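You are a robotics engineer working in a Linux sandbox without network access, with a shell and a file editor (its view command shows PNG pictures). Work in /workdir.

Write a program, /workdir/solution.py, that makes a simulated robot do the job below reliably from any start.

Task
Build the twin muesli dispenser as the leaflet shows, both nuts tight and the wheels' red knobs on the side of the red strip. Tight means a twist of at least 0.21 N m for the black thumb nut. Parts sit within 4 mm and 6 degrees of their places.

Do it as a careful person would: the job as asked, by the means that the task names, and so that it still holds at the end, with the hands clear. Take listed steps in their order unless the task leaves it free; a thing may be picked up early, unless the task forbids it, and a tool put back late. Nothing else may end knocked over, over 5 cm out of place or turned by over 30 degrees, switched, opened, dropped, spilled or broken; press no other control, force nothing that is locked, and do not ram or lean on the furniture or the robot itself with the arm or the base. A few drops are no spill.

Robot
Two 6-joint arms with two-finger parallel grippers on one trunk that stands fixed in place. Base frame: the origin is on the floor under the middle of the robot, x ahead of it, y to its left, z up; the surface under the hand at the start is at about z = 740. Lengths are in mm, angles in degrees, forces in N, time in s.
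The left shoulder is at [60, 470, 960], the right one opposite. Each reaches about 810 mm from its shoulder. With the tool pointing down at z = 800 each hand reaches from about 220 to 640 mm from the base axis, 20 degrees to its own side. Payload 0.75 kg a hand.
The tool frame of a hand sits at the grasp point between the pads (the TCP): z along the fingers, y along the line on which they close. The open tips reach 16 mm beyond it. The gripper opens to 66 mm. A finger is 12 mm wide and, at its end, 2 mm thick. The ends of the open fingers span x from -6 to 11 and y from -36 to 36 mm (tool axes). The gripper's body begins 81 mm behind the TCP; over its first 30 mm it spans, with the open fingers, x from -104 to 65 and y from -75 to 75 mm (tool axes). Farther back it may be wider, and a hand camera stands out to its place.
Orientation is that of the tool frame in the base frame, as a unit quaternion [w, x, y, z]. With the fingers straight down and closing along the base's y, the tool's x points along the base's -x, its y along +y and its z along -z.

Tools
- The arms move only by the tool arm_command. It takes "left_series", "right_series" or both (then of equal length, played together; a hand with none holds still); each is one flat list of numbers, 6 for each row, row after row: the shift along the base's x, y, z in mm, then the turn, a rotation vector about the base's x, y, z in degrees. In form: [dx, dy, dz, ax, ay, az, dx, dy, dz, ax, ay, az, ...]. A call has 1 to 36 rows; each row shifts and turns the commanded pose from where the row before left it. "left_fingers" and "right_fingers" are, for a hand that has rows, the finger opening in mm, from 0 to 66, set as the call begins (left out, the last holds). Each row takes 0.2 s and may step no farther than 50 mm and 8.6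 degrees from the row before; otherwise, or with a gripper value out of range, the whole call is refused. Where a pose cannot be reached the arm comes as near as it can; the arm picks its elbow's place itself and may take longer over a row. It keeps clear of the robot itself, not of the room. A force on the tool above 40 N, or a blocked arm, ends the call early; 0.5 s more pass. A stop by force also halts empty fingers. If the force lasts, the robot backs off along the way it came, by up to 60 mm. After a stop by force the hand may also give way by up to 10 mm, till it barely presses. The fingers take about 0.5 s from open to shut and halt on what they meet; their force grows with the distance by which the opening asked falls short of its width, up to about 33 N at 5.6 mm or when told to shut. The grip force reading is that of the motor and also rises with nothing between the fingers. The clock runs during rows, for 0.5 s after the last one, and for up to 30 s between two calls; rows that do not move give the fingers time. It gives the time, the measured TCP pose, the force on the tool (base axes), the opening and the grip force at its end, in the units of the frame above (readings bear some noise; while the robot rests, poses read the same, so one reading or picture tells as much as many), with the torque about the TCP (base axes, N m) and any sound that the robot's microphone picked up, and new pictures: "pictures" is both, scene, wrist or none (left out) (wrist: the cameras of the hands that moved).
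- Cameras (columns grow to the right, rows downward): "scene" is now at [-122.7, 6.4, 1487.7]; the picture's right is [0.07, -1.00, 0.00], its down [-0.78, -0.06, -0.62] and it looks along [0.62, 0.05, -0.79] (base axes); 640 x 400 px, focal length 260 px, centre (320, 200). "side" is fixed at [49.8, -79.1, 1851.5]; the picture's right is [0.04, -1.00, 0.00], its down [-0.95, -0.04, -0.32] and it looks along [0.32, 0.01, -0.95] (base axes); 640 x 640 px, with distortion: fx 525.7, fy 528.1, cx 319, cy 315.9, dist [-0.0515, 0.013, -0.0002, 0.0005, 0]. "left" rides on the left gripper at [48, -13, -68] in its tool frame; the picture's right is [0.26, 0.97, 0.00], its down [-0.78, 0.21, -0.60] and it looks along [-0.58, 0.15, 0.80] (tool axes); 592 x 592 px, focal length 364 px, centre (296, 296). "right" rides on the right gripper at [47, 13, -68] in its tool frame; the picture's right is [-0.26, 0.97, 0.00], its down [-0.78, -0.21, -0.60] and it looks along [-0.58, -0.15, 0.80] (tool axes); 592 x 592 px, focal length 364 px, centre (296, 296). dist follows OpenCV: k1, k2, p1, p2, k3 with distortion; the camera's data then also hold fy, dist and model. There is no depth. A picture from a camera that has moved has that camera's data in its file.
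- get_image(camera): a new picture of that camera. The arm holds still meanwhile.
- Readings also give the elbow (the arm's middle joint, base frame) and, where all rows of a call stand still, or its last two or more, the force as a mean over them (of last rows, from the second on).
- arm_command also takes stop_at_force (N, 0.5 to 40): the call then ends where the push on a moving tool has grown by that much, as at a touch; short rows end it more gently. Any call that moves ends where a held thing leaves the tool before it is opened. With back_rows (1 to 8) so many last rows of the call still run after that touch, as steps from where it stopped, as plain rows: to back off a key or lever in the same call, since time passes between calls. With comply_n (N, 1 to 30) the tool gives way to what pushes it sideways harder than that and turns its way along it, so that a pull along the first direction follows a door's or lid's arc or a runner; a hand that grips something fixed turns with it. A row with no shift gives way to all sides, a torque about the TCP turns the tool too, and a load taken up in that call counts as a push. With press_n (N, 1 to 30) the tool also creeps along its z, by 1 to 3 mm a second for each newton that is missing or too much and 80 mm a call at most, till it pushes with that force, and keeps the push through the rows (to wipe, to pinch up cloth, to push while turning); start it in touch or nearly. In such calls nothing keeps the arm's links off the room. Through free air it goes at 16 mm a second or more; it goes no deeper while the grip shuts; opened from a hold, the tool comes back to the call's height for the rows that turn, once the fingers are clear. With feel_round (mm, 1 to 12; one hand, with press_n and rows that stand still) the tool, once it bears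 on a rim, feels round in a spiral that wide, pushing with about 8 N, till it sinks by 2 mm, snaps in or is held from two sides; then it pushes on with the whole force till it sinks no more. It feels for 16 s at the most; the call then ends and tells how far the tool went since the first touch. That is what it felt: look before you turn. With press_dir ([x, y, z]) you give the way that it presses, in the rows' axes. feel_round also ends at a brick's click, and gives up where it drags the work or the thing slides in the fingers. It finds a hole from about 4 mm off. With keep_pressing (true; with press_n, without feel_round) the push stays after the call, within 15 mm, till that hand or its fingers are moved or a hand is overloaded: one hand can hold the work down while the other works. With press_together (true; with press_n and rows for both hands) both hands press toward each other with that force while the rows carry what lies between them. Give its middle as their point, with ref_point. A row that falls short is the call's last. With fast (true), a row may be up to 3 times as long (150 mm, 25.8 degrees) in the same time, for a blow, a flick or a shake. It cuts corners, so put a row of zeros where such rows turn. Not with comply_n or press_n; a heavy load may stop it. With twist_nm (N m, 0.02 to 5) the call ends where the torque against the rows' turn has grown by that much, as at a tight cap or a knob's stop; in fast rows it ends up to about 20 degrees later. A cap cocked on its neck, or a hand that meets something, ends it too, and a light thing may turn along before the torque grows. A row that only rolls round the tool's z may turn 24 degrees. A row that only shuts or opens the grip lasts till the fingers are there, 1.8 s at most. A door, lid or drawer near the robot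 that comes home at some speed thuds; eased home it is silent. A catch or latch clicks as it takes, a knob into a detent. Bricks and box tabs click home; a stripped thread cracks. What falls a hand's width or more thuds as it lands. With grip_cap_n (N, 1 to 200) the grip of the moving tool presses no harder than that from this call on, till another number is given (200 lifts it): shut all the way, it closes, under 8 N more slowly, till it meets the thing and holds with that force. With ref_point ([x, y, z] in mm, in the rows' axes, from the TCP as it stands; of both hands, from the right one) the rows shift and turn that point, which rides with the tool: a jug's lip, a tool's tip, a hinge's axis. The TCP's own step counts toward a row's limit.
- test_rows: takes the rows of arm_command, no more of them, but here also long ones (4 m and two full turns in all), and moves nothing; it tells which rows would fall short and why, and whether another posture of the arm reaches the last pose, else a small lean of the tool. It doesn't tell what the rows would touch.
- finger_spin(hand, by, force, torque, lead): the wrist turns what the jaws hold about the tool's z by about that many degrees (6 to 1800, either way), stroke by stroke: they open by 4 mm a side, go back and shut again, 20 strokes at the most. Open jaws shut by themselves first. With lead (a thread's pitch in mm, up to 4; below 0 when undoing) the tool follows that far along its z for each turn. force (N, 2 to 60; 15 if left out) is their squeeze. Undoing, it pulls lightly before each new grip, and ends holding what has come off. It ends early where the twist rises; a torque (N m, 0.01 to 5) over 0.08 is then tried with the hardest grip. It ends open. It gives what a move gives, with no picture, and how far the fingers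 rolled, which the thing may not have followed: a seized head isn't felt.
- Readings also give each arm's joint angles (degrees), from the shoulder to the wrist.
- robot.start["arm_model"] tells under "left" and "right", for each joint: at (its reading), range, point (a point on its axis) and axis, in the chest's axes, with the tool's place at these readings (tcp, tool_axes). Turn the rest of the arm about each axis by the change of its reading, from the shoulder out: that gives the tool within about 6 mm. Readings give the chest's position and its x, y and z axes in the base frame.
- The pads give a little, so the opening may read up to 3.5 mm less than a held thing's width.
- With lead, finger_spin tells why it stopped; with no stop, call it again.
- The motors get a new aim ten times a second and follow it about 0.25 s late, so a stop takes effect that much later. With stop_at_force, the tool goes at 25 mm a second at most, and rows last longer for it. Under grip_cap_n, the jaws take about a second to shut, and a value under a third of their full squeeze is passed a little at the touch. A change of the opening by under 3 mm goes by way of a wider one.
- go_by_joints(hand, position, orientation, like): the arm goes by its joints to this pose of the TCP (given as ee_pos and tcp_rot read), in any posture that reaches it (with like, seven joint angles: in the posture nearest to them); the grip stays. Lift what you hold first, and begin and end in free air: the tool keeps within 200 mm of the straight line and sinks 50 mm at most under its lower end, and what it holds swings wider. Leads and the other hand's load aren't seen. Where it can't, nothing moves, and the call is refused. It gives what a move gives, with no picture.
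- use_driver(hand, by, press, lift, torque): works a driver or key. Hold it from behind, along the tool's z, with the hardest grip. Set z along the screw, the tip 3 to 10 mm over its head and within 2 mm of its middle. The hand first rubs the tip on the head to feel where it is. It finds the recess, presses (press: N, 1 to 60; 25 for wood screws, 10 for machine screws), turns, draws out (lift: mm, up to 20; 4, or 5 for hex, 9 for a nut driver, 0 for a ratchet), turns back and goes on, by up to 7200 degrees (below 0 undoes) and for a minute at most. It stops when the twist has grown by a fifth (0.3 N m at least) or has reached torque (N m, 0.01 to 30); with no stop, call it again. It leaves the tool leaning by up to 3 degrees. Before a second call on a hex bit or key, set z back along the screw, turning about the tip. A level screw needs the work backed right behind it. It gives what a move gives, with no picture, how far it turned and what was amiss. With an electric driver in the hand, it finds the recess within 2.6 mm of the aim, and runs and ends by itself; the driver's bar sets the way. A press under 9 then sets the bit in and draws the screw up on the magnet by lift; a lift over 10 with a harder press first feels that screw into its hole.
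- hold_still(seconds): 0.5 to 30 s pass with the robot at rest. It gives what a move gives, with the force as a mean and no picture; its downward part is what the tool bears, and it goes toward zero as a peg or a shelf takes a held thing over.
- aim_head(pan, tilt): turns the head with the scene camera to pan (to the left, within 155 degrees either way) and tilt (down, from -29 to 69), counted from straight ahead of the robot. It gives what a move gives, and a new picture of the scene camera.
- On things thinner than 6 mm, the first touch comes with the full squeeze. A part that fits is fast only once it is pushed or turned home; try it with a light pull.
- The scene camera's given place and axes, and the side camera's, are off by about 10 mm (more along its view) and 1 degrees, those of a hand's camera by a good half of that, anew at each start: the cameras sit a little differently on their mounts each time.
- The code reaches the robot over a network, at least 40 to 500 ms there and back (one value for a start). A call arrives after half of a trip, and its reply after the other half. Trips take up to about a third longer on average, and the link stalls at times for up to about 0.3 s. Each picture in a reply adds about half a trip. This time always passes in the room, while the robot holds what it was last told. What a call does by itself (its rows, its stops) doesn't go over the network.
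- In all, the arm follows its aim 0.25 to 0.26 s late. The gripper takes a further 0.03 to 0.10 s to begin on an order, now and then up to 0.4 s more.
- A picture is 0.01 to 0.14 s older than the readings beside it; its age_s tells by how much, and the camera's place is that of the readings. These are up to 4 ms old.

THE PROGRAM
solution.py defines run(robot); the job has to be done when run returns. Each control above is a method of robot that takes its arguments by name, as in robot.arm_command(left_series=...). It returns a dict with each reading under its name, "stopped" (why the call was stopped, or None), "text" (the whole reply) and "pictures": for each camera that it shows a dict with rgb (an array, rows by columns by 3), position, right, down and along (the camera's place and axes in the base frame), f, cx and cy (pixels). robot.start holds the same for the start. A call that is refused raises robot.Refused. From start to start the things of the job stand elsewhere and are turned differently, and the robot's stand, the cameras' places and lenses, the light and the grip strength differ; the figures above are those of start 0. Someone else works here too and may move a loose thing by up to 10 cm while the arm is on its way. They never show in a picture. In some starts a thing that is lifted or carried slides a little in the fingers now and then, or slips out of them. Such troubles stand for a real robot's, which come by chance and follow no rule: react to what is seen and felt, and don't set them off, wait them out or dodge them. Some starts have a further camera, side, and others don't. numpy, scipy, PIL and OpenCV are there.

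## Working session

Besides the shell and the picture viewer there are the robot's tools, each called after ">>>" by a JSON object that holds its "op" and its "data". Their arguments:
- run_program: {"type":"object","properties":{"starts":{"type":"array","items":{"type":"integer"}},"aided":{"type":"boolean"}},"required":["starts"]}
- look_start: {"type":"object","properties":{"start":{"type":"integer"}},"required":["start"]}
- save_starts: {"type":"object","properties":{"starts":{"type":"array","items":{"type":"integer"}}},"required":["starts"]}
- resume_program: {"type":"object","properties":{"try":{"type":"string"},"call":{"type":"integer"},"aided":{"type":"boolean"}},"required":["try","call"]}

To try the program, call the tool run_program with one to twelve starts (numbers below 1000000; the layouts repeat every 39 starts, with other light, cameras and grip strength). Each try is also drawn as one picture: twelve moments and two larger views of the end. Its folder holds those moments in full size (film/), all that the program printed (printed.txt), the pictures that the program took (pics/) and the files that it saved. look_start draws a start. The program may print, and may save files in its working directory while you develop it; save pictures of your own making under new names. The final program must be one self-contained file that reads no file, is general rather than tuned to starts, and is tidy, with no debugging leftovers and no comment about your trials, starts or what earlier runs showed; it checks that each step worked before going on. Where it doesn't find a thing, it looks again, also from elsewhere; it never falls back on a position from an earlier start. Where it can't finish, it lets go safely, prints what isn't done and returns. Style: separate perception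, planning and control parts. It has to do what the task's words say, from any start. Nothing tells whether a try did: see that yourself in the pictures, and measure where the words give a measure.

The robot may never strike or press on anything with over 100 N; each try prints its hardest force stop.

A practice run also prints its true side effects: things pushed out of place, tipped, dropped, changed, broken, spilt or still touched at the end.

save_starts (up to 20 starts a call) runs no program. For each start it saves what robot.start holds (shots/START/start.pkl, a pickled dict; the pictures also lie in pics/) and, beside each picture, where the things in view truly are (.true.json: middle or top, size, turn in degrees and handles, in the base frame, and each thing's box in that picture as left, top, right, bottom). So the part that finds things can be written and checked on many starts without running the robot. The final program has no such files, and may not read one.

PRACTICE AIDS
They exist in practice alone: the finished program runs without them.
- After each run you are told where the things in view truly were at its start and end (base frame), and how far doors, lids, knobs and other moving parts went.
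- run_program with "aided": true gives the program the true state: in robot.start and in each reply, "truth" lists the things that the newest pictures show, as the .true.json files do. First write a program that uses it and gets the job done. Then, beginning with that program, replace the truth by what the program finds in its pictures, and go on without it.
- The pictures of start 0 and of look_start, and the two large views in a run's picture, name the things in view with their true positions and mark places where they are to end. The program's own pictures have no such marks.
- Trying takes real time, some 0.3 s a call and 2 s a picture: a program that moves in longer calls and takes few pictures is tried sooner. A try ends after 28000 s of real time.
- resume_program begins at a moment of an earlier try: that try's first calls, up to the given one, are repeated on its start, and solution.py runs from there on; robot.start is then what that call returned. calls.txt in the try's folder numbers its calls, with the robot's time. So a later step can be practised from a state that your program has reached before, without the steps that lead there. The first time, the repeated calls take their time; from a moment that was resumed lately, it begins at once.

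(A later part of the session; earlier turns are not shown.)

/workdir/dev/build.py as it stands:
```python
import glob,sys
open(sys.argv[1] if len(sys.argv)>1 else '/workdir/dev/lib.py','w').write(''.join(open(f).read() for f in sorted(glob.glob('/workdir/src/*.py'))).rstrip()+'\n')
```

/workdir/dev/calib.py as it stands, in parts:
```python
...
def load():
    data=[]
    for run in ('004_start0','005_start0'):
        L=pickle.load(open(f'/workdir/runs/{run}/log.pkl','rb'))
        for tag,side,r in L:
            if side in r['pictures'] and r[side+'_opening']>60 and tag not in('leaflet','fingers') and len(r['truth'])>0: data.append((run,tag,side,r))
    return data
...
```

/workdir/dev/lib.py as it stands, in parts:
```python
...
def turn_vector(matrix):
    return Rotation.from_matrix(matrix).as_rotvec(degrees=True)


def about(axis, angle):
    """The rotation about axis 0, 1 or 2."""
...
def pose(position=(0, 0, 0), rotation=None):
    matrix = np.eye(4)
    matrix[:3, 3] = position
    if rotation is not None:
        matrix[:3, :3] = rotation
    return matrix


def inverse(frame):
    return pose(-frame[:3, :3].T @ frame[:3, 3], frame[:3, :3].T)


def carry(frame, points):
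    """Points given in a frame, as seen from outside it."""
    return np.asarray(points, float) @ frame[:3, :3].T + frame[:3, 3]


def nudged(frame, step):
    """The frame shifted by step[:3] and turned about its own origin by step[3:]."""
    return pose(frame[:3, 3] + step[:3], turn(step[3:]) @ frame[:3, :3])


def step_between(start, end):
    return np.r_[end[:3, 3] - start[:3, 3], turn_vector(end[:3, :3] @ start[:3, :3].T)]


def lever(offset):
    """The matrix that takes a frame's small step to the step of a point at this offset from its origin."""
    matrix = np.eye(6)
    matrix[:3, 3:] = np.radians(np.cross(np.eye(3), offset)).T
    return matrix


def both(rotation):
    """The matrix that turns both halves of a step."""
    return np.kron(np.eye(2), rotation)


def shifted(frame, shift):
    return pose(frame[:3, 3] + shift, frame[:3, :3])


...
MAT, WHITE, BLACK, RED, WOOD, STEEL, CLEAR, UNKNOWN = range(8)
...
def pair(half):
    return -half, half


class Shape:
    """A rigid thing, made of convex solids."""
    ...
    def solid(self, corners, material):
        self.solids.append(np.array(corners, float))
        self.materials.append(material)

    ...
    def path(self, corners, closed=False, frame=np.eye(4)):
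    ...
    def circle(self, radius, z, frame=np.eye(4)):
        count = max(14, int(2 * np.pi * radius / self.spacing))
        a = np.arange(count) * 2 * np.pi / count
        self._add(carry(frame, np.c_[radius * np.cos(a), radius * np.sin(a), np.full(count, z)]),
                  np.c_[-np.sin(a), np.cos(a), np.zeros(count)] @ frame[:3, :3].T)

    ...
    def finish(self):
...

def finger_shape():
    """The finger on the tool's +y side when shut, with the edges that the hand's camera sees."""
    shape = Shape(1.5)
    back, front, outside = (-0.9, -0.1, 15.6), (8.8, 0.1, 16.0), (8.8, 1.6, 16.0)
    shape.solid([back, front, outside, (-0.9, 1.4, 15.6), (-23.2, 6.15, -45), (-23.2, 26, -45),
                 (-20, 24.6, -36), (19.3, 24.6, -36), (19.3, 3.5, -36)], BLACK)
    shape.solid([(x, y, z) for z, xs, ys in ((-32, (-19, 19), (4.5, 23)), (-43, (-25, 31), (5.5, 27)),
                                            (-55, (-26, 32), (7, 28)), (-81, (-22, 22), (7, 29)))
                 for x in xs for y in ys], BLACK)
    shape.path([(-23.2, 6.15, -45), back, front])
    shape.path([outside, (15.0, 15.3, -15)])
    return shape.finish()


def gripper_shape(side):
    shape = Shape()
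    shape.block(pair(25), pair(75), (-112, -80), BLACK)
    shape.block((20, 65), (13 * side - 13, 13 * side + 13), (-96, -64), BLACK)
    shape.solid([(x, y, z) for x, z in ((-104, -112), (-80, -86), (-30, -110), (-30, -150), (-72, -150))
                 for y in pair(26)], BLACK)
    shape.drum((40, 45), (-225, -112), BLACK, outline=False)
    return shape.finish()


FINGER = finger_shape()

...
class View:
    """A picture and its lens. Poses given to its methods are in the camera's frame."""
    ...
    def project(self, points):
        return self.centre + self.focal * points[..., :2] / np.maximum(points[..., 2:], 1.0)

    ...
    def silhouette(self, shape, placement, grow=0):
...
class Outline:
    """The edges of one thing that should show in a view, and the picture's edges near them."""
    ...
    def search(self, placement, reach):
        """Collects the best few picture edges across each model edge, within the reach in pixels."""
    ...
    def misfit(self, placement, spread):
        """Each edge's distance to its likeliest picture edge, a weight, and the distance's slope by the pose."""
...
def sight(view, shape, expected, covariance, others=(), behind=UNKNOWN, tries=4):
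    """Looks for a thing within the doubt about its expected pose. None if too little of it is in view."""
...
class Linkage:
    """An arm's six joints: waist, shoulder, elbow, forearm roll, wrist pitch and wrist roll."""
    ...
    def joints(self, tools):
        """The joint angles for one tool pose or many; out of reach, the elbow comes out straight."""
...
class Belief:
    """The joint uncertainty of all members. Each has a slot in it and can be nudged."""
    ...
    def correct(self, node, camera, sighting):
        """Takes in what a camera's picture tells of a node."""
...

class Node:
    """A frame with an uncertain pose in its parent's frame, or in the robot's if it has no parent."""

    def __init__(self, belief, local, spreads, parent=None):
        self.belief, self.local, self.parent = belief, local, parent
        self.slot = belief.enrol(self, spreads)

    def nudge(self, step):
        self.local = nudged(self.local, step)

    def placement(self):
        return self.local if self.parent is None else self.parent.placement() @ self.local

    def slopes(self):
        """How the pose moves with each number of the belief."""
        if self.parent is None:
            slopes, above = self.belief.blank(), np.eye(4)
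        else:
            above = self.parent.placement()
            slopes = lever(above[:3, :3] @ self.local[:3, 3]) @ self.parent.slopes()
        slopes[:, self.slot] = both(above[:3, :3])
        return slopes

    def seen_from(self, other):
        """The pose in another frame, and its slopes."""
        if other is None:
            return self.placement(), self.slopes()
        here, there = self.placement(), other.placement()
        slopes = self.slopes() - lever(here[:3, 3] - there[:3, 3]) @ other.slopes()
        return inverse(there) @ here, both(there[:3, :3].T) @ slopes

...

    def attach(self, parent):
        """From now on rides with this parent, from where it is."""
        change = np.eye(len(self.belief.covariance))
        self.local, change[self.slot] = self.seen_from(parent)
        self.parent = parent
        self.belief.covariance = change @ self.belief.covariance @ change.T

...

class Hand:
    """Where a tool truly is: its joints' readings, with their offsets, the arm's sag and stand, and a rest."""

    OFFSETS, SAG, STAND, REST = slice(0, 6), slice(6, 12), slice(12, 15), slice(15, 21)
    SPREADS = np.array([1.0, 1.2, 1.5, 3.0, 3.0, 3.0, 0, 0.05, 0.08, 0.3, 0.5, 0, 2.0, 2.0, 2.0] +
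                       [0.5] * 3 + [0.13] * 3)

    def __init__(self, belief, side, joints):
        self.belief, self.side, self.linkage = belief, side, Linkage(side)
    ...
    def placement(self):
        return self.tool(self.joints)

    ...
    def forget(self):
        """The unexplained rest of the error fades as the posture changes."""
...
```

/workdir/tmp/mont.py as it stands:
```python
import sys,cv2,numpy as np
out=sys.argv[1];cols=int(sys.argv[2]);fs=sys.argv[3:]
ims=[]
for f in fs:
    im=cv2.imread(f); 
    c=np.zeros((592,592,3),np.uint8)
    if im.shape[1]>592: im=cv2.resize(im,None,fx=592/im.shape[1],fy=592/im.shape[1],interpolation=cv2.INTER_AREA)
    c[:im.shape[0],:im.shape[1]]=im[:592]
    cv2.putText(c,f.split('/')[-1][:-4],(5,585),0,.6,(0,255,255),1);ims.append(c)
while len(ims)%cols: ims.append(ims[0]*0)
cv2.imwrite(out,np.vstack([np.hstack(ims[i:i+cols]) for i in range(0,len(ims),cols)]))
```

View /workdir/tmp/a.png

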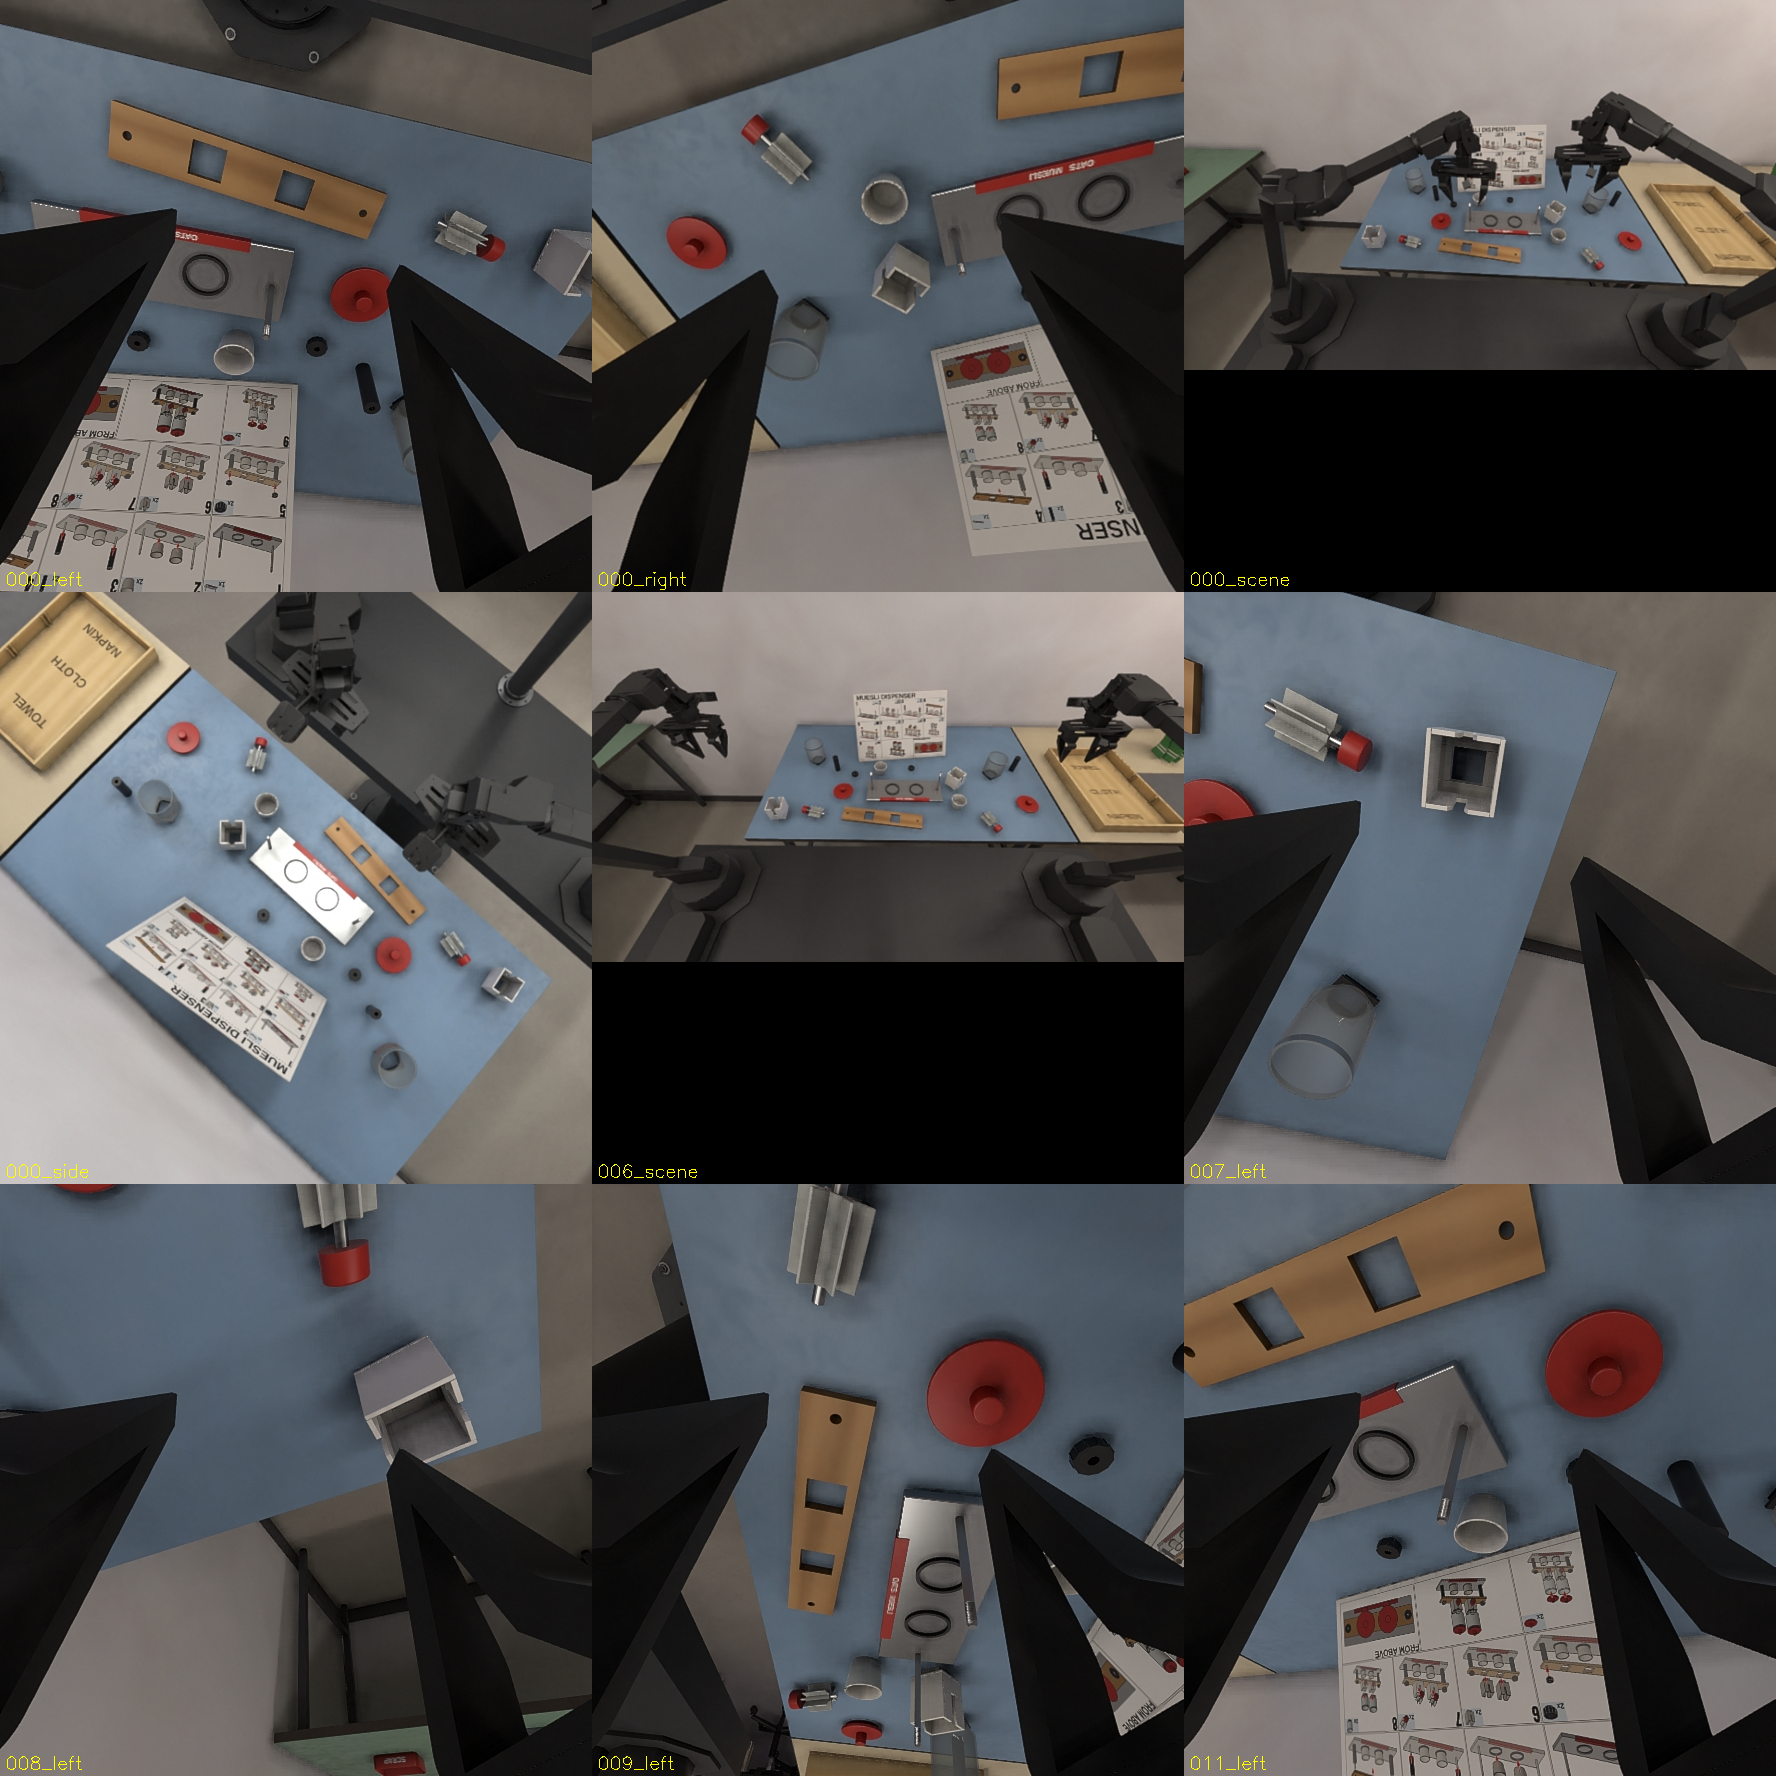

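```bash
cd /workdir && export OMP_NUM_THREADS=1 && python dev/build.py && cd dev && python - <<'E'
import pickle,glob
from lib import *
np.set_printoptions(linewidth=200,suppress=True,precision=2)
for f in sorted(glob.glob('../runs/008_start*/log.pkl'))[:4]:
    L=pickle.load(open(f,'rb'))
    for side,s in(('left',-1),('right',1)):
        D=[];E=[];lk=Linkage(s)
        for t,sd,r in L:
            if side in r['pictures']:
                q=r[side+'_tcp_rot'];T=pose(r[side+'_ee_pos'],Rotation.from_quat(np.roll(q,-1)).as_matrix())
                M=inverse(T)@View(r['pictures'][side]).stated
                D.append(np.r_[M[:3,3],turn_vector(M[:3,:3])])
                E.append(lk.joints(T)-np.delete(r[side+'_joint angles'],2)*lk.senses)
        print(side,np.mean(D,0),np.std(D,0),np.mean(E,0),np.std(E,0))
E
```

```text
left [ 47.72 -12.7  -67.45 -31.14 -23.94  72.41] [0.25 0.11 0.12 0.06 0.06 0.05] [ 0.04 -0.05  0.02 -0.01 -0.02 -0.01] [0.03 0.04 0.04 0.1  0.04 0.08]
right [ 47.81  12.77 -68.7  -25.64 -33.31 100.78] [0.39 0.33 0.11 0.05 0.04 0.06] [ 0.01 -0.01  0.02 -0.01 -0.07  0.04] [0.04 0.03 0.05 0.07 0.04 0.1 ]
left [ 47.51 -12.35 -67.43 -31.15 -24.07  72.43] [0.21 0.17 0.19 0.07 0.05 0.05] [-0.01 -0.01  0.04  0.01 -0.05 -0.01] [0.04 0.04 0.04 0.1  0.06 0.06]
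right [ 47.28  12.99 -68.77 -25.64 -33.46 100.81] [0.46 0.35 0.2  0.07 0.06 0.06] [ 0.02 -0.04  0.06 -0.02 -0.07  0.08] [0.02 0.05 0.03 0.03 0.04 0.03]
left [ 47.37 -12.36 -67.5  -31.13 -24.01  72.4 ] [0.27 0.16 0.15 0.07 0.05 0.04] [-0.03 -0.02  0.05  0.04 -0.08 -0.09] [0.04 0.06 0.07 0.04 0.05 0.07]
right [ 46.97  12.88 -68.53 -25.64 -33.41 100.77] [0.43 0.32 0.19 0.05 0.04 0.03] [ 0.01 -0.04  0.04 -0.01 -0.06  0.04] [0.04 0.02 0.05 0.06 0.07 0.08]
left [ 47.36 -12.48 -67.27 -31.19 -23.9   72.43] [0.25 0.17 0.15 0.06 0.05 0.06] [-0.   -0.01  0.   -0.01 -0.06 -0.01] [0.04 0.04 0.06 0.05 0.07 0.09]
right [ 46.86  12.59 -68.85 -25.75 -33.35 100.8 ] [0.37 0.47 0.2  0.03 0.11 0.04] [ 0.01 -0.01 -0.   -0.01 -0.02  0.05] [0.03 0.03 0.06 0.06 0.05 0.07]
```

```bash
cd /workdir && export OMP_NUM_THREADS=1 && python - <<'E'
import re
s=open('src/25_parts.py').read()
a=s.index('def finger_shape');b=s.index('def gripper_shape')
s=s[:a]+'''def jaws_shape(opening):
    """The two fingers, with the edges that the hand's camera sees."""
    shape = Shape(1.5)
    back, front, outside = (-0.9, -0.1, 15.6), (8.8, 0.1, 16.0), (8.8, 1.6, 16.0)
    tip = [back, front, outside, (-0.9, 1.4, 15.6), (-23.2, 6.15, -45), (-23.2, 26, -45),
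           (-20, 24.6, -36), (19.3, 24.6, -36), (19.3, 3.5, -36)]
    root = [(x, y, z) for z, xs, ys in ((-32, (-19, 19), (4.5, 23)), (-43, (-25, 31), (5.5, 27)),
                                       (-55, (-26, 32), (7, 28)), (-81, (-22, 22), (7, 29)))
            for x in xs for y in ys]
    for side in pair(1):
        finger = pose((0, side * opening / 2, 0), np.diag([1, side, 1]))
        shape.solid(carry(finger, tip), BLACK)
        shape.solid(carry(finger, root), BLACK)
        shape.path([(-23.2, 6.15, -45), back, front], frame=finger)
        shape.path([outside, (15.0, 15.3, -15)], frame=finger)
    return shape.finish()


'''+s[b:s.index('FINGER = finger_shape()')]
open('src/25_parts.py','w').write(s)
s=open('src/40_belief.py').read()
s=s.replace('''class Node:
    """A frame with an uncertain pose in its parent's frame, or in the robot's if it has no parent."""
''','''class Frame:
    """A member of the belief that has a placement, and slopes that tell how it moves with each number."""

    def seen_from(self, other):
        """The pose in another frame, and its slopes."""
        if other is None:
            return self.placement(), self.slopes()
        here, there = self.placement(), other.placement()
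        slopes = self.slopes() - lever(here[:3, 3] - there[:3, 3]) @ other.slopes()
        return inverse(there) @ here, both(there[:3, :3].T) @ slopes

    def doubt(self, other):
        """The covariance of the pose in another frame."""
        slopes = self.seen_from(other)[1]
        return slopes @ self.belief.covariance @ slopes.T


class Node(Frame):
    """A frame with an uncertain pose in its parent's frame, or in the robot's if it has no parent."""
''')
a=s.index('    def seen_from(self, other):',s.index('class Node'));b=s.index('    def attach')
s=s[:a]+s[b:]
s=s.replace('''        """How the pose moves with each number of the belief."""
''','').replace('class Hand:','class Hand(Frame):')
open('src/40_belief.py','w').write(s)
E
cat > dev/t_ekf.py <<'E'
import pickle,glob,sys,time
from lib import *
np.set_printoptions(linewidth=200,suppress=True,precision=2)
NAMES={'dispenser base':'base','wooden yoke':'yoke','portion cup':'cup','black pillar':'pillar','wheel chamber':'chamber','paddle wheel':'wheel','clear hopper':'hopper','hopper lid':'lid','black thumb nut':'nut'}
SH={n:globals()[n+'_shape']() for n in NAMES.values()}
def truth_pose(t):
    n=NAMES[t['name']];T=pose((*t['centre'][:2],740),about(2,t['yaw']))
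    return T@pose({'wheel':(0,10,18.4),'base':(0,.7,0)}.get(n,(0,0,0)))
def tcp(r,side): return pose(r[side+'_ee_pos'],Rotation.from_quat(np.roll(r[side+'_tcp_rot'],-1)).as_matrix())
def draw(view,items,scale=1):
    im=cv2.resize(view.rgb[...,::-1].astype(np.uint8),None,fx=scale,fy=scale,interpolation=cv2.INTER_CUBIC)
    for sh,T,others,ok in items:
        o=Outline(view,sh,T,others)
        if not len(o): continue
        o.search(T,3)
        uv=view.project(carry(T,o.points)); w=o.misfit(T,1.2)[1]/o.weights
        for p,k in zip(uv,w): cv2.circle(im,tuple(np.rint(((p+.5)*scale-.5)*4).astype(int)),3,((0,255,0) if ok else (0,255,255)) if k>.3 else (0,0,255),-1,cv2.LINE_AA,2)
    return im
def main(f,show):
    L=pickle.load(open(f,'rb'));rng=np.random.default_rng(0)
    B=Belief();H={};C={};M={}
    r=L[0][2]
    for side,s in(('left',-1),('right',1)):
        H[side]=Hand(B,s,Linkage(s).joints(tcp(r,side)))
        v=View(r['pictures'][side]);M[side]=inverse(tcp(r,side))@v.stated
        C[side]=Node(B,M[side].copy(),(5,3.3,5.8,.35,.35,.35),H[side])
        J=jaws_shape(r[side+'_opening']);e,_=H[side].seen_from(C[side]);t0=time.time()
        g=sight(v,J,e,H[side].doubt(C[side]));B.correct(H[side],C[side],g)
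        print(side,'fingers %.2f n%d sur %.1f'%(g.support,g.edges,g.surprise),step_between(M[side],C[side].local),'%.2fs'%(time.time()-t0))
    tr=[r for t,s,r in L if t=='scene'][0]['truth'];TH=[]
    com=np.r_[rng.normal(0,8,2),0]
    for t in tr:
        n=NAMES[t['name']];rd=n in('cup','pillar','nut','lid');sp=np.array([10,10,.1,.05,.05,0 if rd else 3 if n in('base','yoke') else 6])
        nd=Node(B,nudged(shifted(truth_pose(t),com),rng.normal(0,1,6)*sp*[.4,.4,0,0,0,.7]),sp);nd.n=n;nd.true=truth_pose(t);TH.append(nd)
    k=0
    for tag,sd,r in L:
        for side in('left','right'):
            if side not in r['pictures']:continue
            t0=time.time();h=H[side];cam=C[side];v=View(r['pictures'][side])
            h.joints=h.linkage.joints(v.stated@inverse(M[side]));h.forget()
            v.hidden=v.silhouette(jaws_shape(r[side+'_opening']),inverse(cam.local),3)
            def scene(nd): 
                I=inverse(cam.placement());return [(SH[o.n],I@o.placement()) for o in TH if o is not nd]
            size={nd:len(Outline(v,SH[nd.n],nd.seen_from(cam)[0],gap=5)) for nd in TH}
            txt='';ok={}
            for nd in sorted(TH,key=lambda nd:-size[nd]):
                if size[nd]<10: continue
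                g=sight(v,SH[nd.n],nd.seen_from(cam)[0],nd.doubt(cam),scene(nd),MAT)
                if g is None: continue
                ok[nd]=g.support>.5 and g.surprise<30
                txt+=' %s%s %.2f/%d/%.0f'%('' if ok[nd] else '!!',nd.n,g.support,g.edges,g.surprise)
                if ok[nd]:B.correct(nd,cam,g)
            print(k,side,'%.1fs'%(time.time()-t0),txt,flush=True)
            if show:cv2.imwrite(f'/workdir/tmp/f{k}.png',draw(v,[(SH[nd.n],nd.seen_from(cam)[0],scene(nd),ok[nd]) for nd in ok]))
            k+=1
    for side in H:print(side,H[side].errors)
    print(' '.join('%s %s'%(nd.n,step_between(nd.true,nd.placement())[[0,1,5]].round(1)) for nd in TH))
if __name__=='__main__':
    for a in sys.argv[1:]: print('==',a);main(f'/workdir/runs/008_start{a}/log.pkl',len(sys.argv)==2)
E
python dev/build.py && cd dev && python t_ekf.py 1
```

```text
== 1
left fingers 0.96 n136 sur 8.3 [ 8.67  0.11 -9.79 -0.1   0.18 -0.42] 0.74s
right fingers 0.96 n136 sur 3.7 [ 6.36  1.48 -2.17 -0.32 -0.12 -0.22] 0.83s
0 left 4.0s  base 0.87/422/4 yoke 0.76/437/2 chamber 0.91/110/2 lid 0.91/107/1 hopper 0.71/67/2 wheel 0.81/117/0 cup 0.80/96/0 pillar 0.96/57/1 nut 0.93/38/1
1 right 4.8s  base 0.84/544/2 yoke 0.83/256/1 hopper 0.68/242/4 chamber 0.85/170/1 lid 0.68/120/0 wheel 0.77/121/0 cup 0.72/111/0
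2 left 0.8s  hopper 0.68/413/3 chamber 0.91/238/2 wheel 0.86/166/0 lid 0.86/61/0 yoke 0.95/39/0
3 left 0.4s  chamber 0.88/226/0 wheel 0.90/102/1 lid 0.92/18/1
4 left 0.7s  base 0.87/561/2 yoke 0.92/376/1 lid 0.84/174/1 chamber 0.82/160/2 wheel 0.84/106/0 hopper 0.80/38/0 wheel 0.80/85/2 cup 0.73/86/0 lid 0.77/77/0 nut 0.87/74/0 pillar 0.63/27/0
5 left 0.5s  yoke 0.94/380/1 base 0.86/391/1 lid 0.87/174/0 cup 0.80/127/0 pillar 0.97/52/0 nut 0.94/42/0
6 left 0.7s  base 0.90/693/3 yoke 0.94/418/0 hopper 0.76/254/1 chamber 0.80/188/0 lid 0.91/93/1 cup 0.74/113/0 pillar 0.59/64/0 nut 0.88/64/0 nut 0.87/45/0
7 left 0.6s  base 0.88/688/1 cup 0.80/153/0 nut 0.83/83/1 lid 0.93/31/0 chamber 0.81/40/0 nut 0.91/46/0
8 right 0.8s  hopper 0.68/441/6 wheel 0.86/164/2 lid 0.87/169/0 cup 0.81/126/2 pillar 0.94/76/0
9 right 0.9s  hopper 0.69/310/2 chamber 0.92/200/1 wheel 0.79/190/3 lid 0.79/143/0 pillar 0.81/76/0
10 right 1.3s  base 0.85/688/5 chamber 0.88/323/4 yoke 0.82/353/1 cup 0.78/134/2 lid 0.91/105/0 hopper 0.74/50/0 wheel 0.77/69/0 pillar 0.93/49/0 cup 0.74/42/0 chamber 0.92/34/0 nut 0.83/39/0
11 right 0.4s  base 0.89/509/1 yoke 0.89/215/1 chamber 0.90/262/0 cup 0.82/111/0 cup 0.76/121/1 hopper 0.80/45/0 nut 0.89/51/1
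12 right 0.7s  base 0.88/668/1 yoke 0.84/301/0 hopper 0.76/175/0 lid 0.85/156/1 cup 0.72/124/0 pillar 0.92/76/0 nut 0.89/27/0
13 right 0.5s  base 0.85/494/2 lid 0.78/142/0 cup 0.75/137/1 nut 0.90/66/0
left [ 1.41 -0.11  0.13 -4.76  1.07  3.59  0.   -0.02 -0.01  0.01 -0.12  0.    1.22  1.48  0.66 -0.06  0.12  0.2   0.01 -0.06 -0.01]
right [ 0.31  0.06  0.11 -1.59  1.85  0.61  0.    0.02  0.01 -0.09  0.18  0.    2.66 -1.16  0.96 -0.11 -0.04 -0.15  0.04  0.03  0.05]
base [-3.7 -2.7 -0.2] yoke [-3.7 -1.8  0.3] cup [-3.5 -2.4 -0. ] pillar [-3.6 -3.1 -0. ] chamber [-3.4 -2.5 -0.1] wheel [-3.7 -2.5 -0.3] hopper [-3.5 -3.1  0.1] lid [-3.7 -3.  -0. ] cup [-4.6 -2.5 -0. ] pillar [-4.8 -2.7 -0. ] chamber [-4.6 -3.   0.4] wheel [-3.9 -3.2 -0.2] hopper [-5.1 -2.8 -0.4] lid [-4.8 -2.4 -0. ] nut [-3.6 -2.1 -0. ] nut [-4.8 -2.3 -0. ]
```

```bash
cd /workdir/dev && export OMP_NUM_THREADS=1 && (python t_ekf.py 0 5 10 11 13 14 > ../tmp/o1.txt & python t_ekf.py 18 21 24 25 27 > ../tmp/o2.txt; wait); cat ../tmp/o1.txt ../tmp/o2.txt | awk '/^==|fingers|^base/{print;next} /!!/{s=$1" "$2; for(i=3;i<=NF;i++) if($i~/!!/) s=s" "$i" "$(i+1); print s}'
```

```text
== 0
left fingers 0.97 n136 sur 8.0 [ 7.53 -1.62 -2.14 -0.67 -0.14 -0.13] 0.57s
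right fingers 0.97 n129 sur 10.6 [-0.49 -5.24  4.4   0.64 -0.45  0.33] 0.52s
11 right !!yoke 0.42/34/0
base [1.3 1.1 0.4] yoke [1.4 0.8 0.3] cup [1.  0.6 0. ] pillar [ 1.2  0.7 -0. ] chamber [ 0.5  0.5 -0. ] wheel [0.7 1.3 0.1] hopper [ 1.2  1.1 -0.2] lid [ 0.9  1.4 -0. ] cup [ 1.4  0.5 -0. ] pillar [ 2.1  0.6 -0. ] chamber [2.2 0.8 0.5] wheel [1.6 0.7 0.6] hopper [2.1 0.1 0.2] lid [1.5 0.3 0. ] nut [ 0.7  1.  -0. ] nut [ 1.6  0.8 -0. ]
== 5
left fingers 0.98 n136 sur 1.3 [ 0.32 -2.42 -1.78 -0.08  0.22  0.03] 0.67s
right fingers 0.98 n136 sur 6.3 [ 8.96  3.61 -3.33  0.26 -0.07 -0.25] 0.61s
base [ 0.1  0.3 -0.1] yoke [ 0.4 -0.9 -0. ] cup [ 0.2  0.5 -0. ] pillar [-0. -0.  0.] chamber [-0.3  0.1 -0.1] wheel [-0.5 -0.7 -0.2] hopper [-0.6 -0.3 -0.6] lid [-0.8 -0.3  0. ] cup [ 1.7 -0.2 -0. ] pillar [ 0.7 -0.1  0. ] chamber [0.3 0.3 0.2] wheel [ 1.6 -0.   0. ] hopper [1.3 0.2 0.4] lid [ 1.6 -0.7 -0. ] nut [-0.5 -0.7 -0. ] nut [ 1.2 -0.8 -0. ]
== 10
left fingers 0.94 n136 sur 7.7 [-2.75 -3.68 -6.4  -0.23  0.36 -0.5 ] 0.53s
right fingers 0.98 n137 sur 0.5 [ 1.45 -1.15 -1.99  0.11 -0.05  0.07] 0.53s
base [1.5 1.5 0.2] yoke [ 1.3  1.6 -0.1] cup [ 1.8  1.2 -0. ] pillar [1.2 1.3 0. ] chamber [1.6 1.  0.3] wheel [2.  2.  0.4] hopper [1.5 0.9 0.6] lid [2.3 1.6 0. ] cup [ 1.5  0.7 -0. ] pillar [1.5 1.4 0. ] chamber [ 0.7  0.8 -0.2] wheel [ 1.1 -0.  -0. ] hopper [ 0.7  0.8 -0. ] lid [ 0.9  1.2 -0. ] nut [ 1.5  1.5 -0. ] nut [0.8 1.8 0. ]
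== 11
left fingers 0.99 n134 sur 1.7 [ 1.46  0.36  3.11  0.07  0.14 -0.31] 0.68s
right fingers 0.99 n138 sur 2.8 [ 0.54 -3.11 -3.25  0.35 -0.13 -0.11] 0.48s
0 left !!lid 0.48/72/1
base [-1.4  0.9  0.5] yoke [-1.9 -1.1  0.1] cup [-2.4  1.7 -0. ] pillar [-2.3 -0.  -0. ] chamber [-4.7  0.5  0.6] wheel [-4.1  0.1  0.5] hopper [-5.9  0.4  0.7] lid [-5.5 -0.7 -0. ] cup [ 0.1  1.1 -0. ] pillar [ 0.3 -1.3  0. ] chamber [ 0.4 -0.4  0.4] wheel [-0.4 -0.6  0.5] hopper [1.1 1.9 0.7] lid [-0.8  2.1  0. ] nut [-3.   0.6 -0. ] nut [ 0.1  0.5 -0. ]
== 13
left fingers 0.97 n112 sur 12.9 [-13.14   1.01  12.66  -0.22   0.03   0.2 ] 0.32s
right fingers 0.97 n136 sur 9.5 [-0.52  6.7   1.9  -0.11 -0.68  0.11] 0.30s
base [0.9 0.4 0.5] yoke [0.3 0.3 0.3] cup [-0.5  0.4  0. ] pillar [-0.6  0.  -0. ] chamber [-1.   0.5 -0.1] wheel [-0.5  0.7  0.3] hopper [-1.5  1.4  0.4] lid [-0.8  0.7 -0. ] cup [ 2.2  1.5 -0. ] pillar [ 2.   0.9 -0. ] chamber [ 2.3 -0.1  0.8] wheel [0.3 1.8 0.4] hopper [2.4 2.2 0.6] lid [ 2.7  1.1 -0. ] nut [-0.6  1.8 -0. ] nut [1.6 0.3 0. ]
== 14
left fingers 0.96 n136 sur 6.4 [ 8.5  -0.56 -9.05 -0.28  0.   -0.12] 0.48s
right fingers 0.97 n123 sur 8.7 [-9.54 -1.79  8.66  0.26 -0.39 -0.13] 0.40s
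4 left !!cup 0.47/74/0
base [ 3.1 -1.8  0. ] yoke [ 3.3 -2.1  0.3] cup [ 3.1 -1.7 -0. ] pillar [ 3.6 -1.4 -0. ] chamber [ 3.7 -1.7  0.3] wheel [ 3.7 -1.9  0.3] hopper [ 4.3 -2.5 -0.2] lid [ 3.9 -1.6  0. ] cup [ 2.  -2.7  0. ] pillar [ 2.  -2.9 -0. ] chamber [ 2.3 -2.4 -0.2] wheel [ 1.9 -2.2  0. ] hopper [ 1.7 -2.2 -0.3] lid [ 2.2 -1.9  0. ] nut [ 3.7 -2.  -0. ] nut [ 2.2 -2.1 -0. ]
== 18
left fingers 0.98 n137 sur 1.2 [ 1.6  -0.44 -0.97 -0.16  0.12 -0.24] 0.98s
right fingers 0.96 n137 sur 4.3 [ 0.87 -3.19 -1.3  -0.16  0.05  0.52] 0.76s
6 left !!cup 0.45/103/1
base [-1.2 -0.1  0.7] yoke [-0.3 -0.6  0.2] cup [-1.  1. -0.] pillar [-1.1  0.9  0. ] chamber [-1.4  0.6  0.3] wheel [-1.8  0.1 -0.2] hopper [-0.8  0.7  0.3] lid [-2.6 -0.8 -0. ] cup [ 0.7  0.1 -0. ] pillar [ 0.7 -0.8 -0. ] chamber [ 0.2 -0.4 -0. ] wheel [ 1.  -0.9 -0.1] hopper [ 1.2 -1.1 -0. ] lid [ 0.9 -1.  -0. ] nut [-0.2 -0.3 -0. ] nut [ 0.5 -0.5  0. ]
== 21
left fingers 0.98 n133 sur 4.4 [-3.79 -1.82  5.95 -0.45 -0.06 -0.12] 0.65s
right fingers 0.98 n137 sur 5.1 [ 0.03  0.02 -3.18  0.58 -0.17  0.27] 0.82s
7 left !!hopper 0.48/24/0
base [ 2.7 -2.4  0.1] yoke [ 3.1 -2.3  0.2] cup [ 3.8 -1.9 -0. ] pillar [ 4.5 -2.5 -0. ] chamber [ 2.8 -2.6  0.2] wheel [ 3.5 -1.7 -0.8] hopper [ 4.1 -3.   0.2] lid [ 4. -2. -0.] cup [ 1.6 -2.4 -0. ] pillar [ 2.8 -3.1  0. ] chamber [ 2.3 -2.7 -0.1] wheel [ 1.8 -2.9 -0.1] hopper [ 2.1 -3.3 -0.9] lid [ 1.1 -3.   0. ] nut [ 4.3 -1.4 -0. ] nut [ 2.6 -1.9  0. ]
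== 24
left fingers 0.97 n136 sur 10.3 [ 3.41 -5.78 -6.49 -0.22  0.27  0.61] 0.72s
right fingers 0.97 n131 sur 4.7 [ 3.75 -0.75  8.07  0.01  0.15  0.42] 0.63s
base [-4.2 -2.  -0.2] yoke [-3.9 -1.8  0.1] cup [-4.2 -1.5 -0. ] pillar [-5.  -1.9  0. ] chamber [-4.6 -2.1  0.1] wheel [-4.6 -1.3  0. ] hopper [-4.7 -1.7  0.5] lid [-4.7 -2.4 -0. ] cup [-3.4 -1.6 -0. ] pillar [-3.9 -2.5  0. ] chamber [-4.  -2.5 -0.2] wheel [-3.5 -2.  -0.4] hopper [-3.6 -1.6  0.1] lid [-3.8 -2.4  0. ] nut [-4.6 -1.5 -0. ] nut [-3.4 -2.5 -0. ]
== 25
left fingers 0.96 n136 sur 6.1 [ 3.81 -4.75 -3.08  0.17  0.33 -0.37] 0.55s
right fingers 0.95 n136 sur 5.8 [-2.76  5.63  0.82 -0.01  0.1   0.45] 0.65s
base [1.5 2.9 0.8] yoke [1.9 2.3 0.7] cup [ 0.6  3.  -0. ] pillar [2.6 4.1 0. ] chamber [ 0.6  2.8 -0.2] wheel [0.8 2.8 0.6] hopper [-0.2  3.7  0.4] lid [-0.3  2.5  0. ] cup [ 3.5  2.1 -0. ] pillar [ 2.4  4.2 -0. ] chamber [3.6 3.1 0.8] wheel [3.3 4.1 0.4] hopper [4.7 3.3 0.7] lid [ 4.5  1.9 -0. ] nut [ 1.2  3.8 -0. ] nut [ 4.   3.3 -0. ]
== 27
left fingers 0.96 n137 sur 3.2 [ 3.16  3.93 -1.17 -0.07  0.16 -0.31] 0.54s
right fingers 0.99 n138 sur 3.2 [-1.59 -1.25 -2.36  0.39  0.07  0.32] 0.57s
base [-1.7 -1.5 -0.3] yoke [-1.  -1.3 -0.1] cup [-1.2 -2.4 -0. ] pillar [-0.3 -1.7  0. ] chamber [-0.9 -2.4 -0.7] wheel [-0.7 -1.   0.3] hopper [-0.2 -2.  -0.2] lid [-0.8 -1.3  0. ] cup [-1.9 -1.5  0. ] pillar [-2.3 -2.3  0. ] chamber [-2.9 -1.7  0.1] wheel [-2.2 -2.7 -0.5] hopper [-3.2 -2.2 -0. ] lid [-2.7 -1.2 -0. ] nut [-1.2 -2.8 -0. ] nut [-3.2 -2.3  0. ]
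```

```bash
cd /workdir/dev && export OMP_NUM_THREADS=1 && cat > t_scene.py <<'E'
from t_ekf import *
from scipy.optimize import least_squares
out={}
for f in sorted(glob.glob('../runs/008_start*/log.pkl')):
    L=pickle.load(open(f,'rb'));r=[r for t,s,r in L if t=='scene'][0];v=View(r['pictures']['scene'])
    B=Belief();cam=Node(B,v.stated.copy(),(12,12,12,1,1,1));TH=[]
    for t in r['truth']:
        nd=Node(B,truth_pose(t),(.3,.3,.1,.05,.05,.3));nd.n=NAMES[t['name']];TH.append(nd)
    txt=''
    for nd in sorted(TH,key=lambda n:['yoke','base','lid','chamber','wheel','cup','pillar','hopper','nut'].index(n.n)):
        I=inverse(cam.placement())
        g=sight(v,SH[nd.n],nd.seen_from(cam)[0],nd.doubt(cam),[(SH[o.n],I@o.placement()) for o in TH if o is not nd],MAT)
        if g is None:continue
        txt+=' %s %.2f/%d'%(nd.n[:2],g.support,g.edges)
        if g.support>.5:B.correct(nd,cam,g)
    C=cam.placement();out[f]=(r,C,[(nd.n,nd.true if hasattr(nd,'true') else nd.placement()) for nd in TH])
    print(f[-12:-8],step_between(np.eye(4),inverse(v.stated)@C).round(1),txt)
pickle.dump(out,open('../tmp/scenes.pkl','wb'))
ims=[]
for f,(r,C,objs) in out.items():
    im=r['pictures']['scene']['rgb'][70:300,90:550,::-1].copy();cv2.putText(im,f.split('start')[1][:-8],(3,15),0,.5,(0,255,255));ims.append(im)
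cv2.imwrite('../tmp/a.png',np.vstack([np.hstack(ims[i:i+3]) for i in range(0,12,3)]))
E
python t_scene.py
```

```text
art0 [ 4.8  8.2 -1.7  0.1  0.2  0.6]  yo 0.85/163 ba 0.79/271 li 0.93/55 li 0.93/46 ch 0.76/67 ch 0.69/63 wh 0.86/37 wh 0.77/42 cu 0.70/46 cu 0.74/45 pi 0.83/19 pi 0.84/24 ho 0.66/115 ho 0.72/149
art1 [-13.   14.1 -12.2   0.6  -0.1  -0.7]  yo 0.85/142 ba 0.78/243 li 0.91/42 li 0.92/50 ch 0.80/68 ch 0.81/63 wh 0.84/38 wh 0.83/45 cu 0.77/32 cu 0.71/38 pi 0.89/20 pi 0.88/21 ho 0.72/105 ho 0.75/111
rt10 [-0.1  4.7  8.9  0.2 -0.6 -0.6]  yo 0.79/173 ba 0.82/292 li 0.92/56 li 0.91/65 ch 0.74/70 ch 0.83/82 wh 0.82/45 wh 0.84/33 cu 0.82/44 cu 0.71/48 pi 0.91/28 pi 0.86/27 ho 0.76/130 ho 0.75/124 nu 0.87/21 nu 0.88/20
rt11 [ 1.6 -2.6 12.1  0.4 -0.2  0.2]  yo 0.82/195 ba 0.82/292 li 0.87/70 li 0.91/50 ch 0.86/90 ch 0.85/86 wh 0.84/53 wh 0.81/52 cu 0.80/44 cu 0.78/46 pi 0.96/28 pi 0.94/31 ho 0.74/139 ho 0.76/141 nu 0.92/20
rt13 [-6.6  2.9 -7.   0.1  0.3  0. ]  yo 0.83/143 ba 0.81/246 li 0.95/46 li 0.93/50 ch 0.84/62 ch 0.86/78 wh 0.84/37 wh 0.78/34 cu 0.77/40 cu 0.78/33 pi 0.91/24 pi 0.88/23 ho 0.72/115 ho 0.76/104
rt14 [-10.8   8.7  -2.4   1.2  -0.4  -0.7]  yo 0.82/154 ba 0.78/262 li 0.90/47 li 0.91/50 ch 0.79/64 ch 0.70/60 wh 0.81/34 wh 0.82/47 cu 0.77/43 cu 0.71/46 pi 0.89/25 pi 0.84/24 ho 0.75/112 ho 0.72/127 nu 0.83/17
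rt18 [ 2.8 -4.4 -7.2  1.3 -0.3 -1.1]  yo 0.86/141 ba 0.76/243 li 0.93/49 li 0.95/47 ch 0.84/62 ch 0.77/59 wh 0.80/35 wh 0.83/39 cu 0.82/29 cu 0.67/31 pi 0.94/20 pi 0.79/16 ho 0.76/102 ho 0.75/116
rt21 [ 2.2  5.2 -3.4 -0.7  0.7 -1. ]  yo 0.45/191 ba 0.83/331 li 0.91/61 li 0.93/62 ch 0.68/73 ch 0.77/70 wh 0.44/52 wh 0.82/46 cu 0.78/48 cu 0.71/51 pi 0.88/26 pi 0.89/24 ho 0.67/141 ho 0.72/134 nu 0.86/22 nu 0.89/20
rt24 [ 9.6 -1.8 -8.1  0.5 -0.3 -0.7]  yo 0.89/166 ba 0.83/267 li 0.95/56 li 0.94/52 ch 0.82/84 ch 0.78/66 wh 0.87/40 wh 0.81/41 cu 0.80/40 cu 0.86/36 pi 0.85/21 pi 0.90/24 ho 0.72/125 ho 0.77/116 nu 0.85/17
rt25 [ -5.3   8.1 -10.7   0.6   0.7   0.8]  yo 0.83/175 ba 0.81/295 li 0.91/54 li 0.91/55 ch 0.81/87 ch 0.81/69 wh 0.77/46 wh 0.76/29 cu 0.79/42 cu 0.72/49 pi 0.82/24 pi 0.87/24 ho 0.72/125 ho 0.74/137 nu 0.86/17
rt27 [ 6.9  6.  19.1  0.1 -0.7  0.8]  yo 0.90/187 ba 0.84/326 li 0.89/67 li 0.93/62 ch 0.83/78 ch 0.85/96 wh 0.84/50 wh 0.86/43 cu 0.83/44 cu 0.79/57 pi 0.89/30 pi 0.92/28 ho 0.77/155 ho 0.77/162 nu 0.88/16
art5 [-2.3  0.7  9.2 -0.6  0.1 -0.9]  yo 0.83/173 ba 0.82/295 li 0.91/62 li 0.90/55 ch 0.87/74 ch 0.70/65 wh 0.82/49 wh 0.74/42 cu 0.65/39 cu 0.77/44 pi 0.88/23 pi 0.90/27 ho 0.74/137 ho 0.73/121 nu 0.87/18 nu 0.88/19
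```

View /workdir/tmp/a.png

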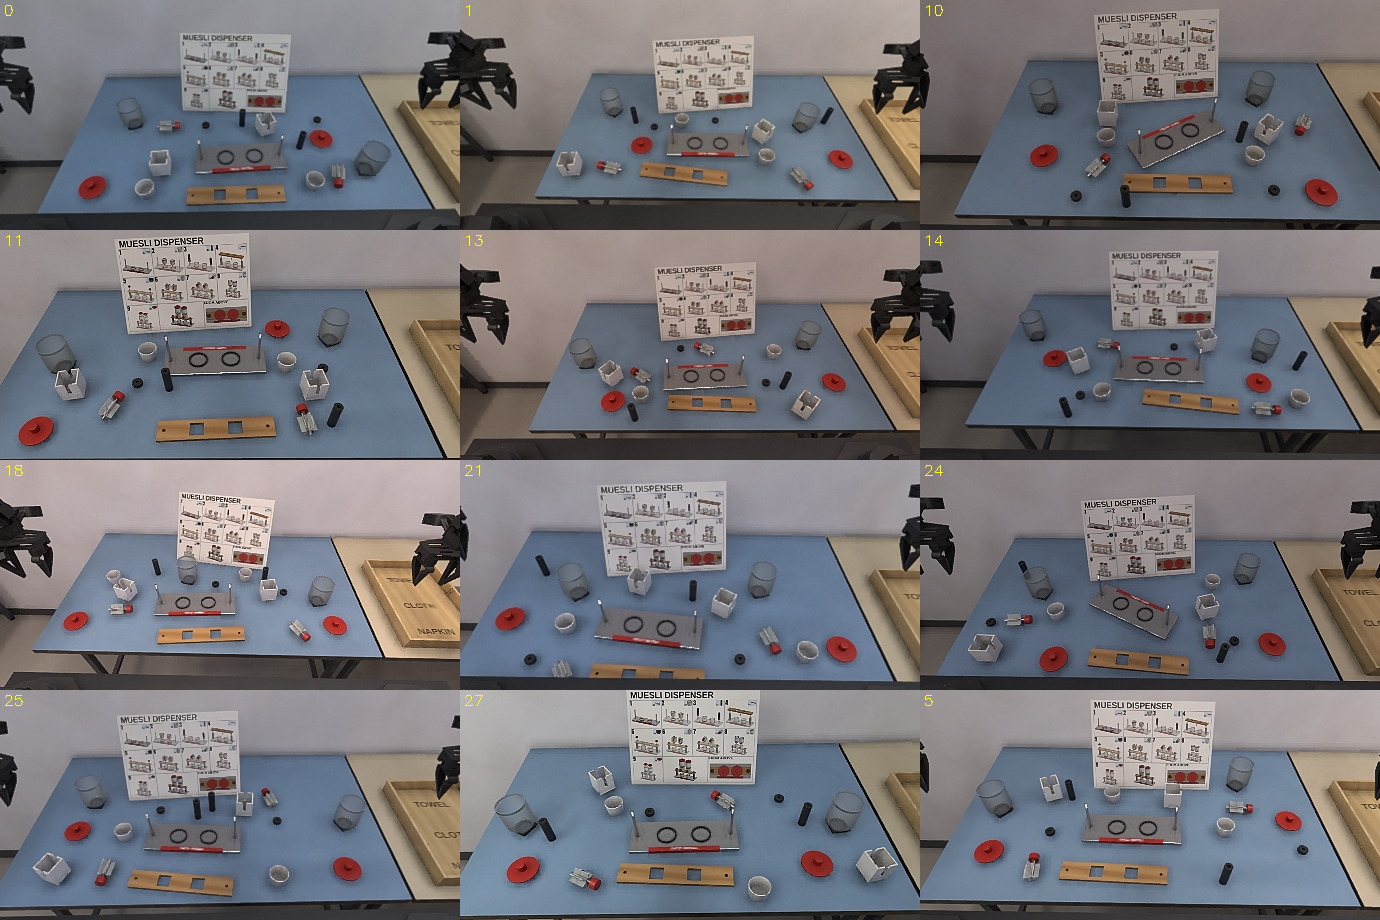

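```bash
cd /workdir/dev && export OMP_NUM_THREADS=1 && cat > t_leaf.py <<'E'
from t_ekf import *
from scipy.optimize import least_squares
D=pickle.load(open('../tmp/scenes.pkl','rb'))
P={0:((0,0),[(181,33),(291,35),(285,113),(183,111)]),10:((920,0),[(1094,13),(1219,10),(1219,96),(1098,101)]),11:((0,230),[(115,238),(249,233),(251,326),(124,334)]),13:((460,230),[(655,267),(755,263),(755,334),(659,340)]),5:((920,690),[(1091,701),(1215,702),(1209,790),(1094,788)]),18:((0,460),[(179,491),(275,499),(267,567),(177,558)])}
for k,(o,c) in P.items():
    r,C,objs=D[f'../runs/008_start{k}/log.pkl'];v=View(r['pictures']['scene']);uv=np.array(c)-o+(90,70)
    def f(x):
        T=inverse(C)@pose((x[0],x[1],740),about(2,x[2])@about(1,x[5]))
        return (v.project(carry(T,[(0,x[3]/2,x[4]),(0,-x[3]/2,x[4]),(0,-x[3]/2,0),(0,x[3]/2,0)]))-uv).ravel()
    R=least_squares(f,[700,0,0,400,300,20]);print(k,R.x,R.fun.std().round(2),[T[:2,3] for n,T in objs if n=='base'])
E
python t_leaf.py; cd ..; python tmp/mont.py tmp/a.png 3 shots/{3,5,8,10,18,21}/pics/*side.png
```

```text
0 [648.87 -26.44  -2.8  422.22 304.34  33.1 ] 0.16 [array([411.54, -41.94])]
10 [711.29 -22.25   3.68 444.48 306.86  40.77] 0.3 [array([518.37, -77.34])]
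11 [712.43 143.29   4.   436.1  309.33  38.41] 0.53 [array([562.26,  49.95])]
13 [690.63 -82.29   4.64 430.08 306.01  38.1 ] 0.34 [array([461.29, -53.08])]
5 [695.83  -4.62   0.2  423.95 301.65  33.32] 0.23 [array([497.56,  57.02])]
18 [771.56  46.45  -7.16 429.6  300.27  32.27] 0.21 [array([509.51, 138.  ])]
```

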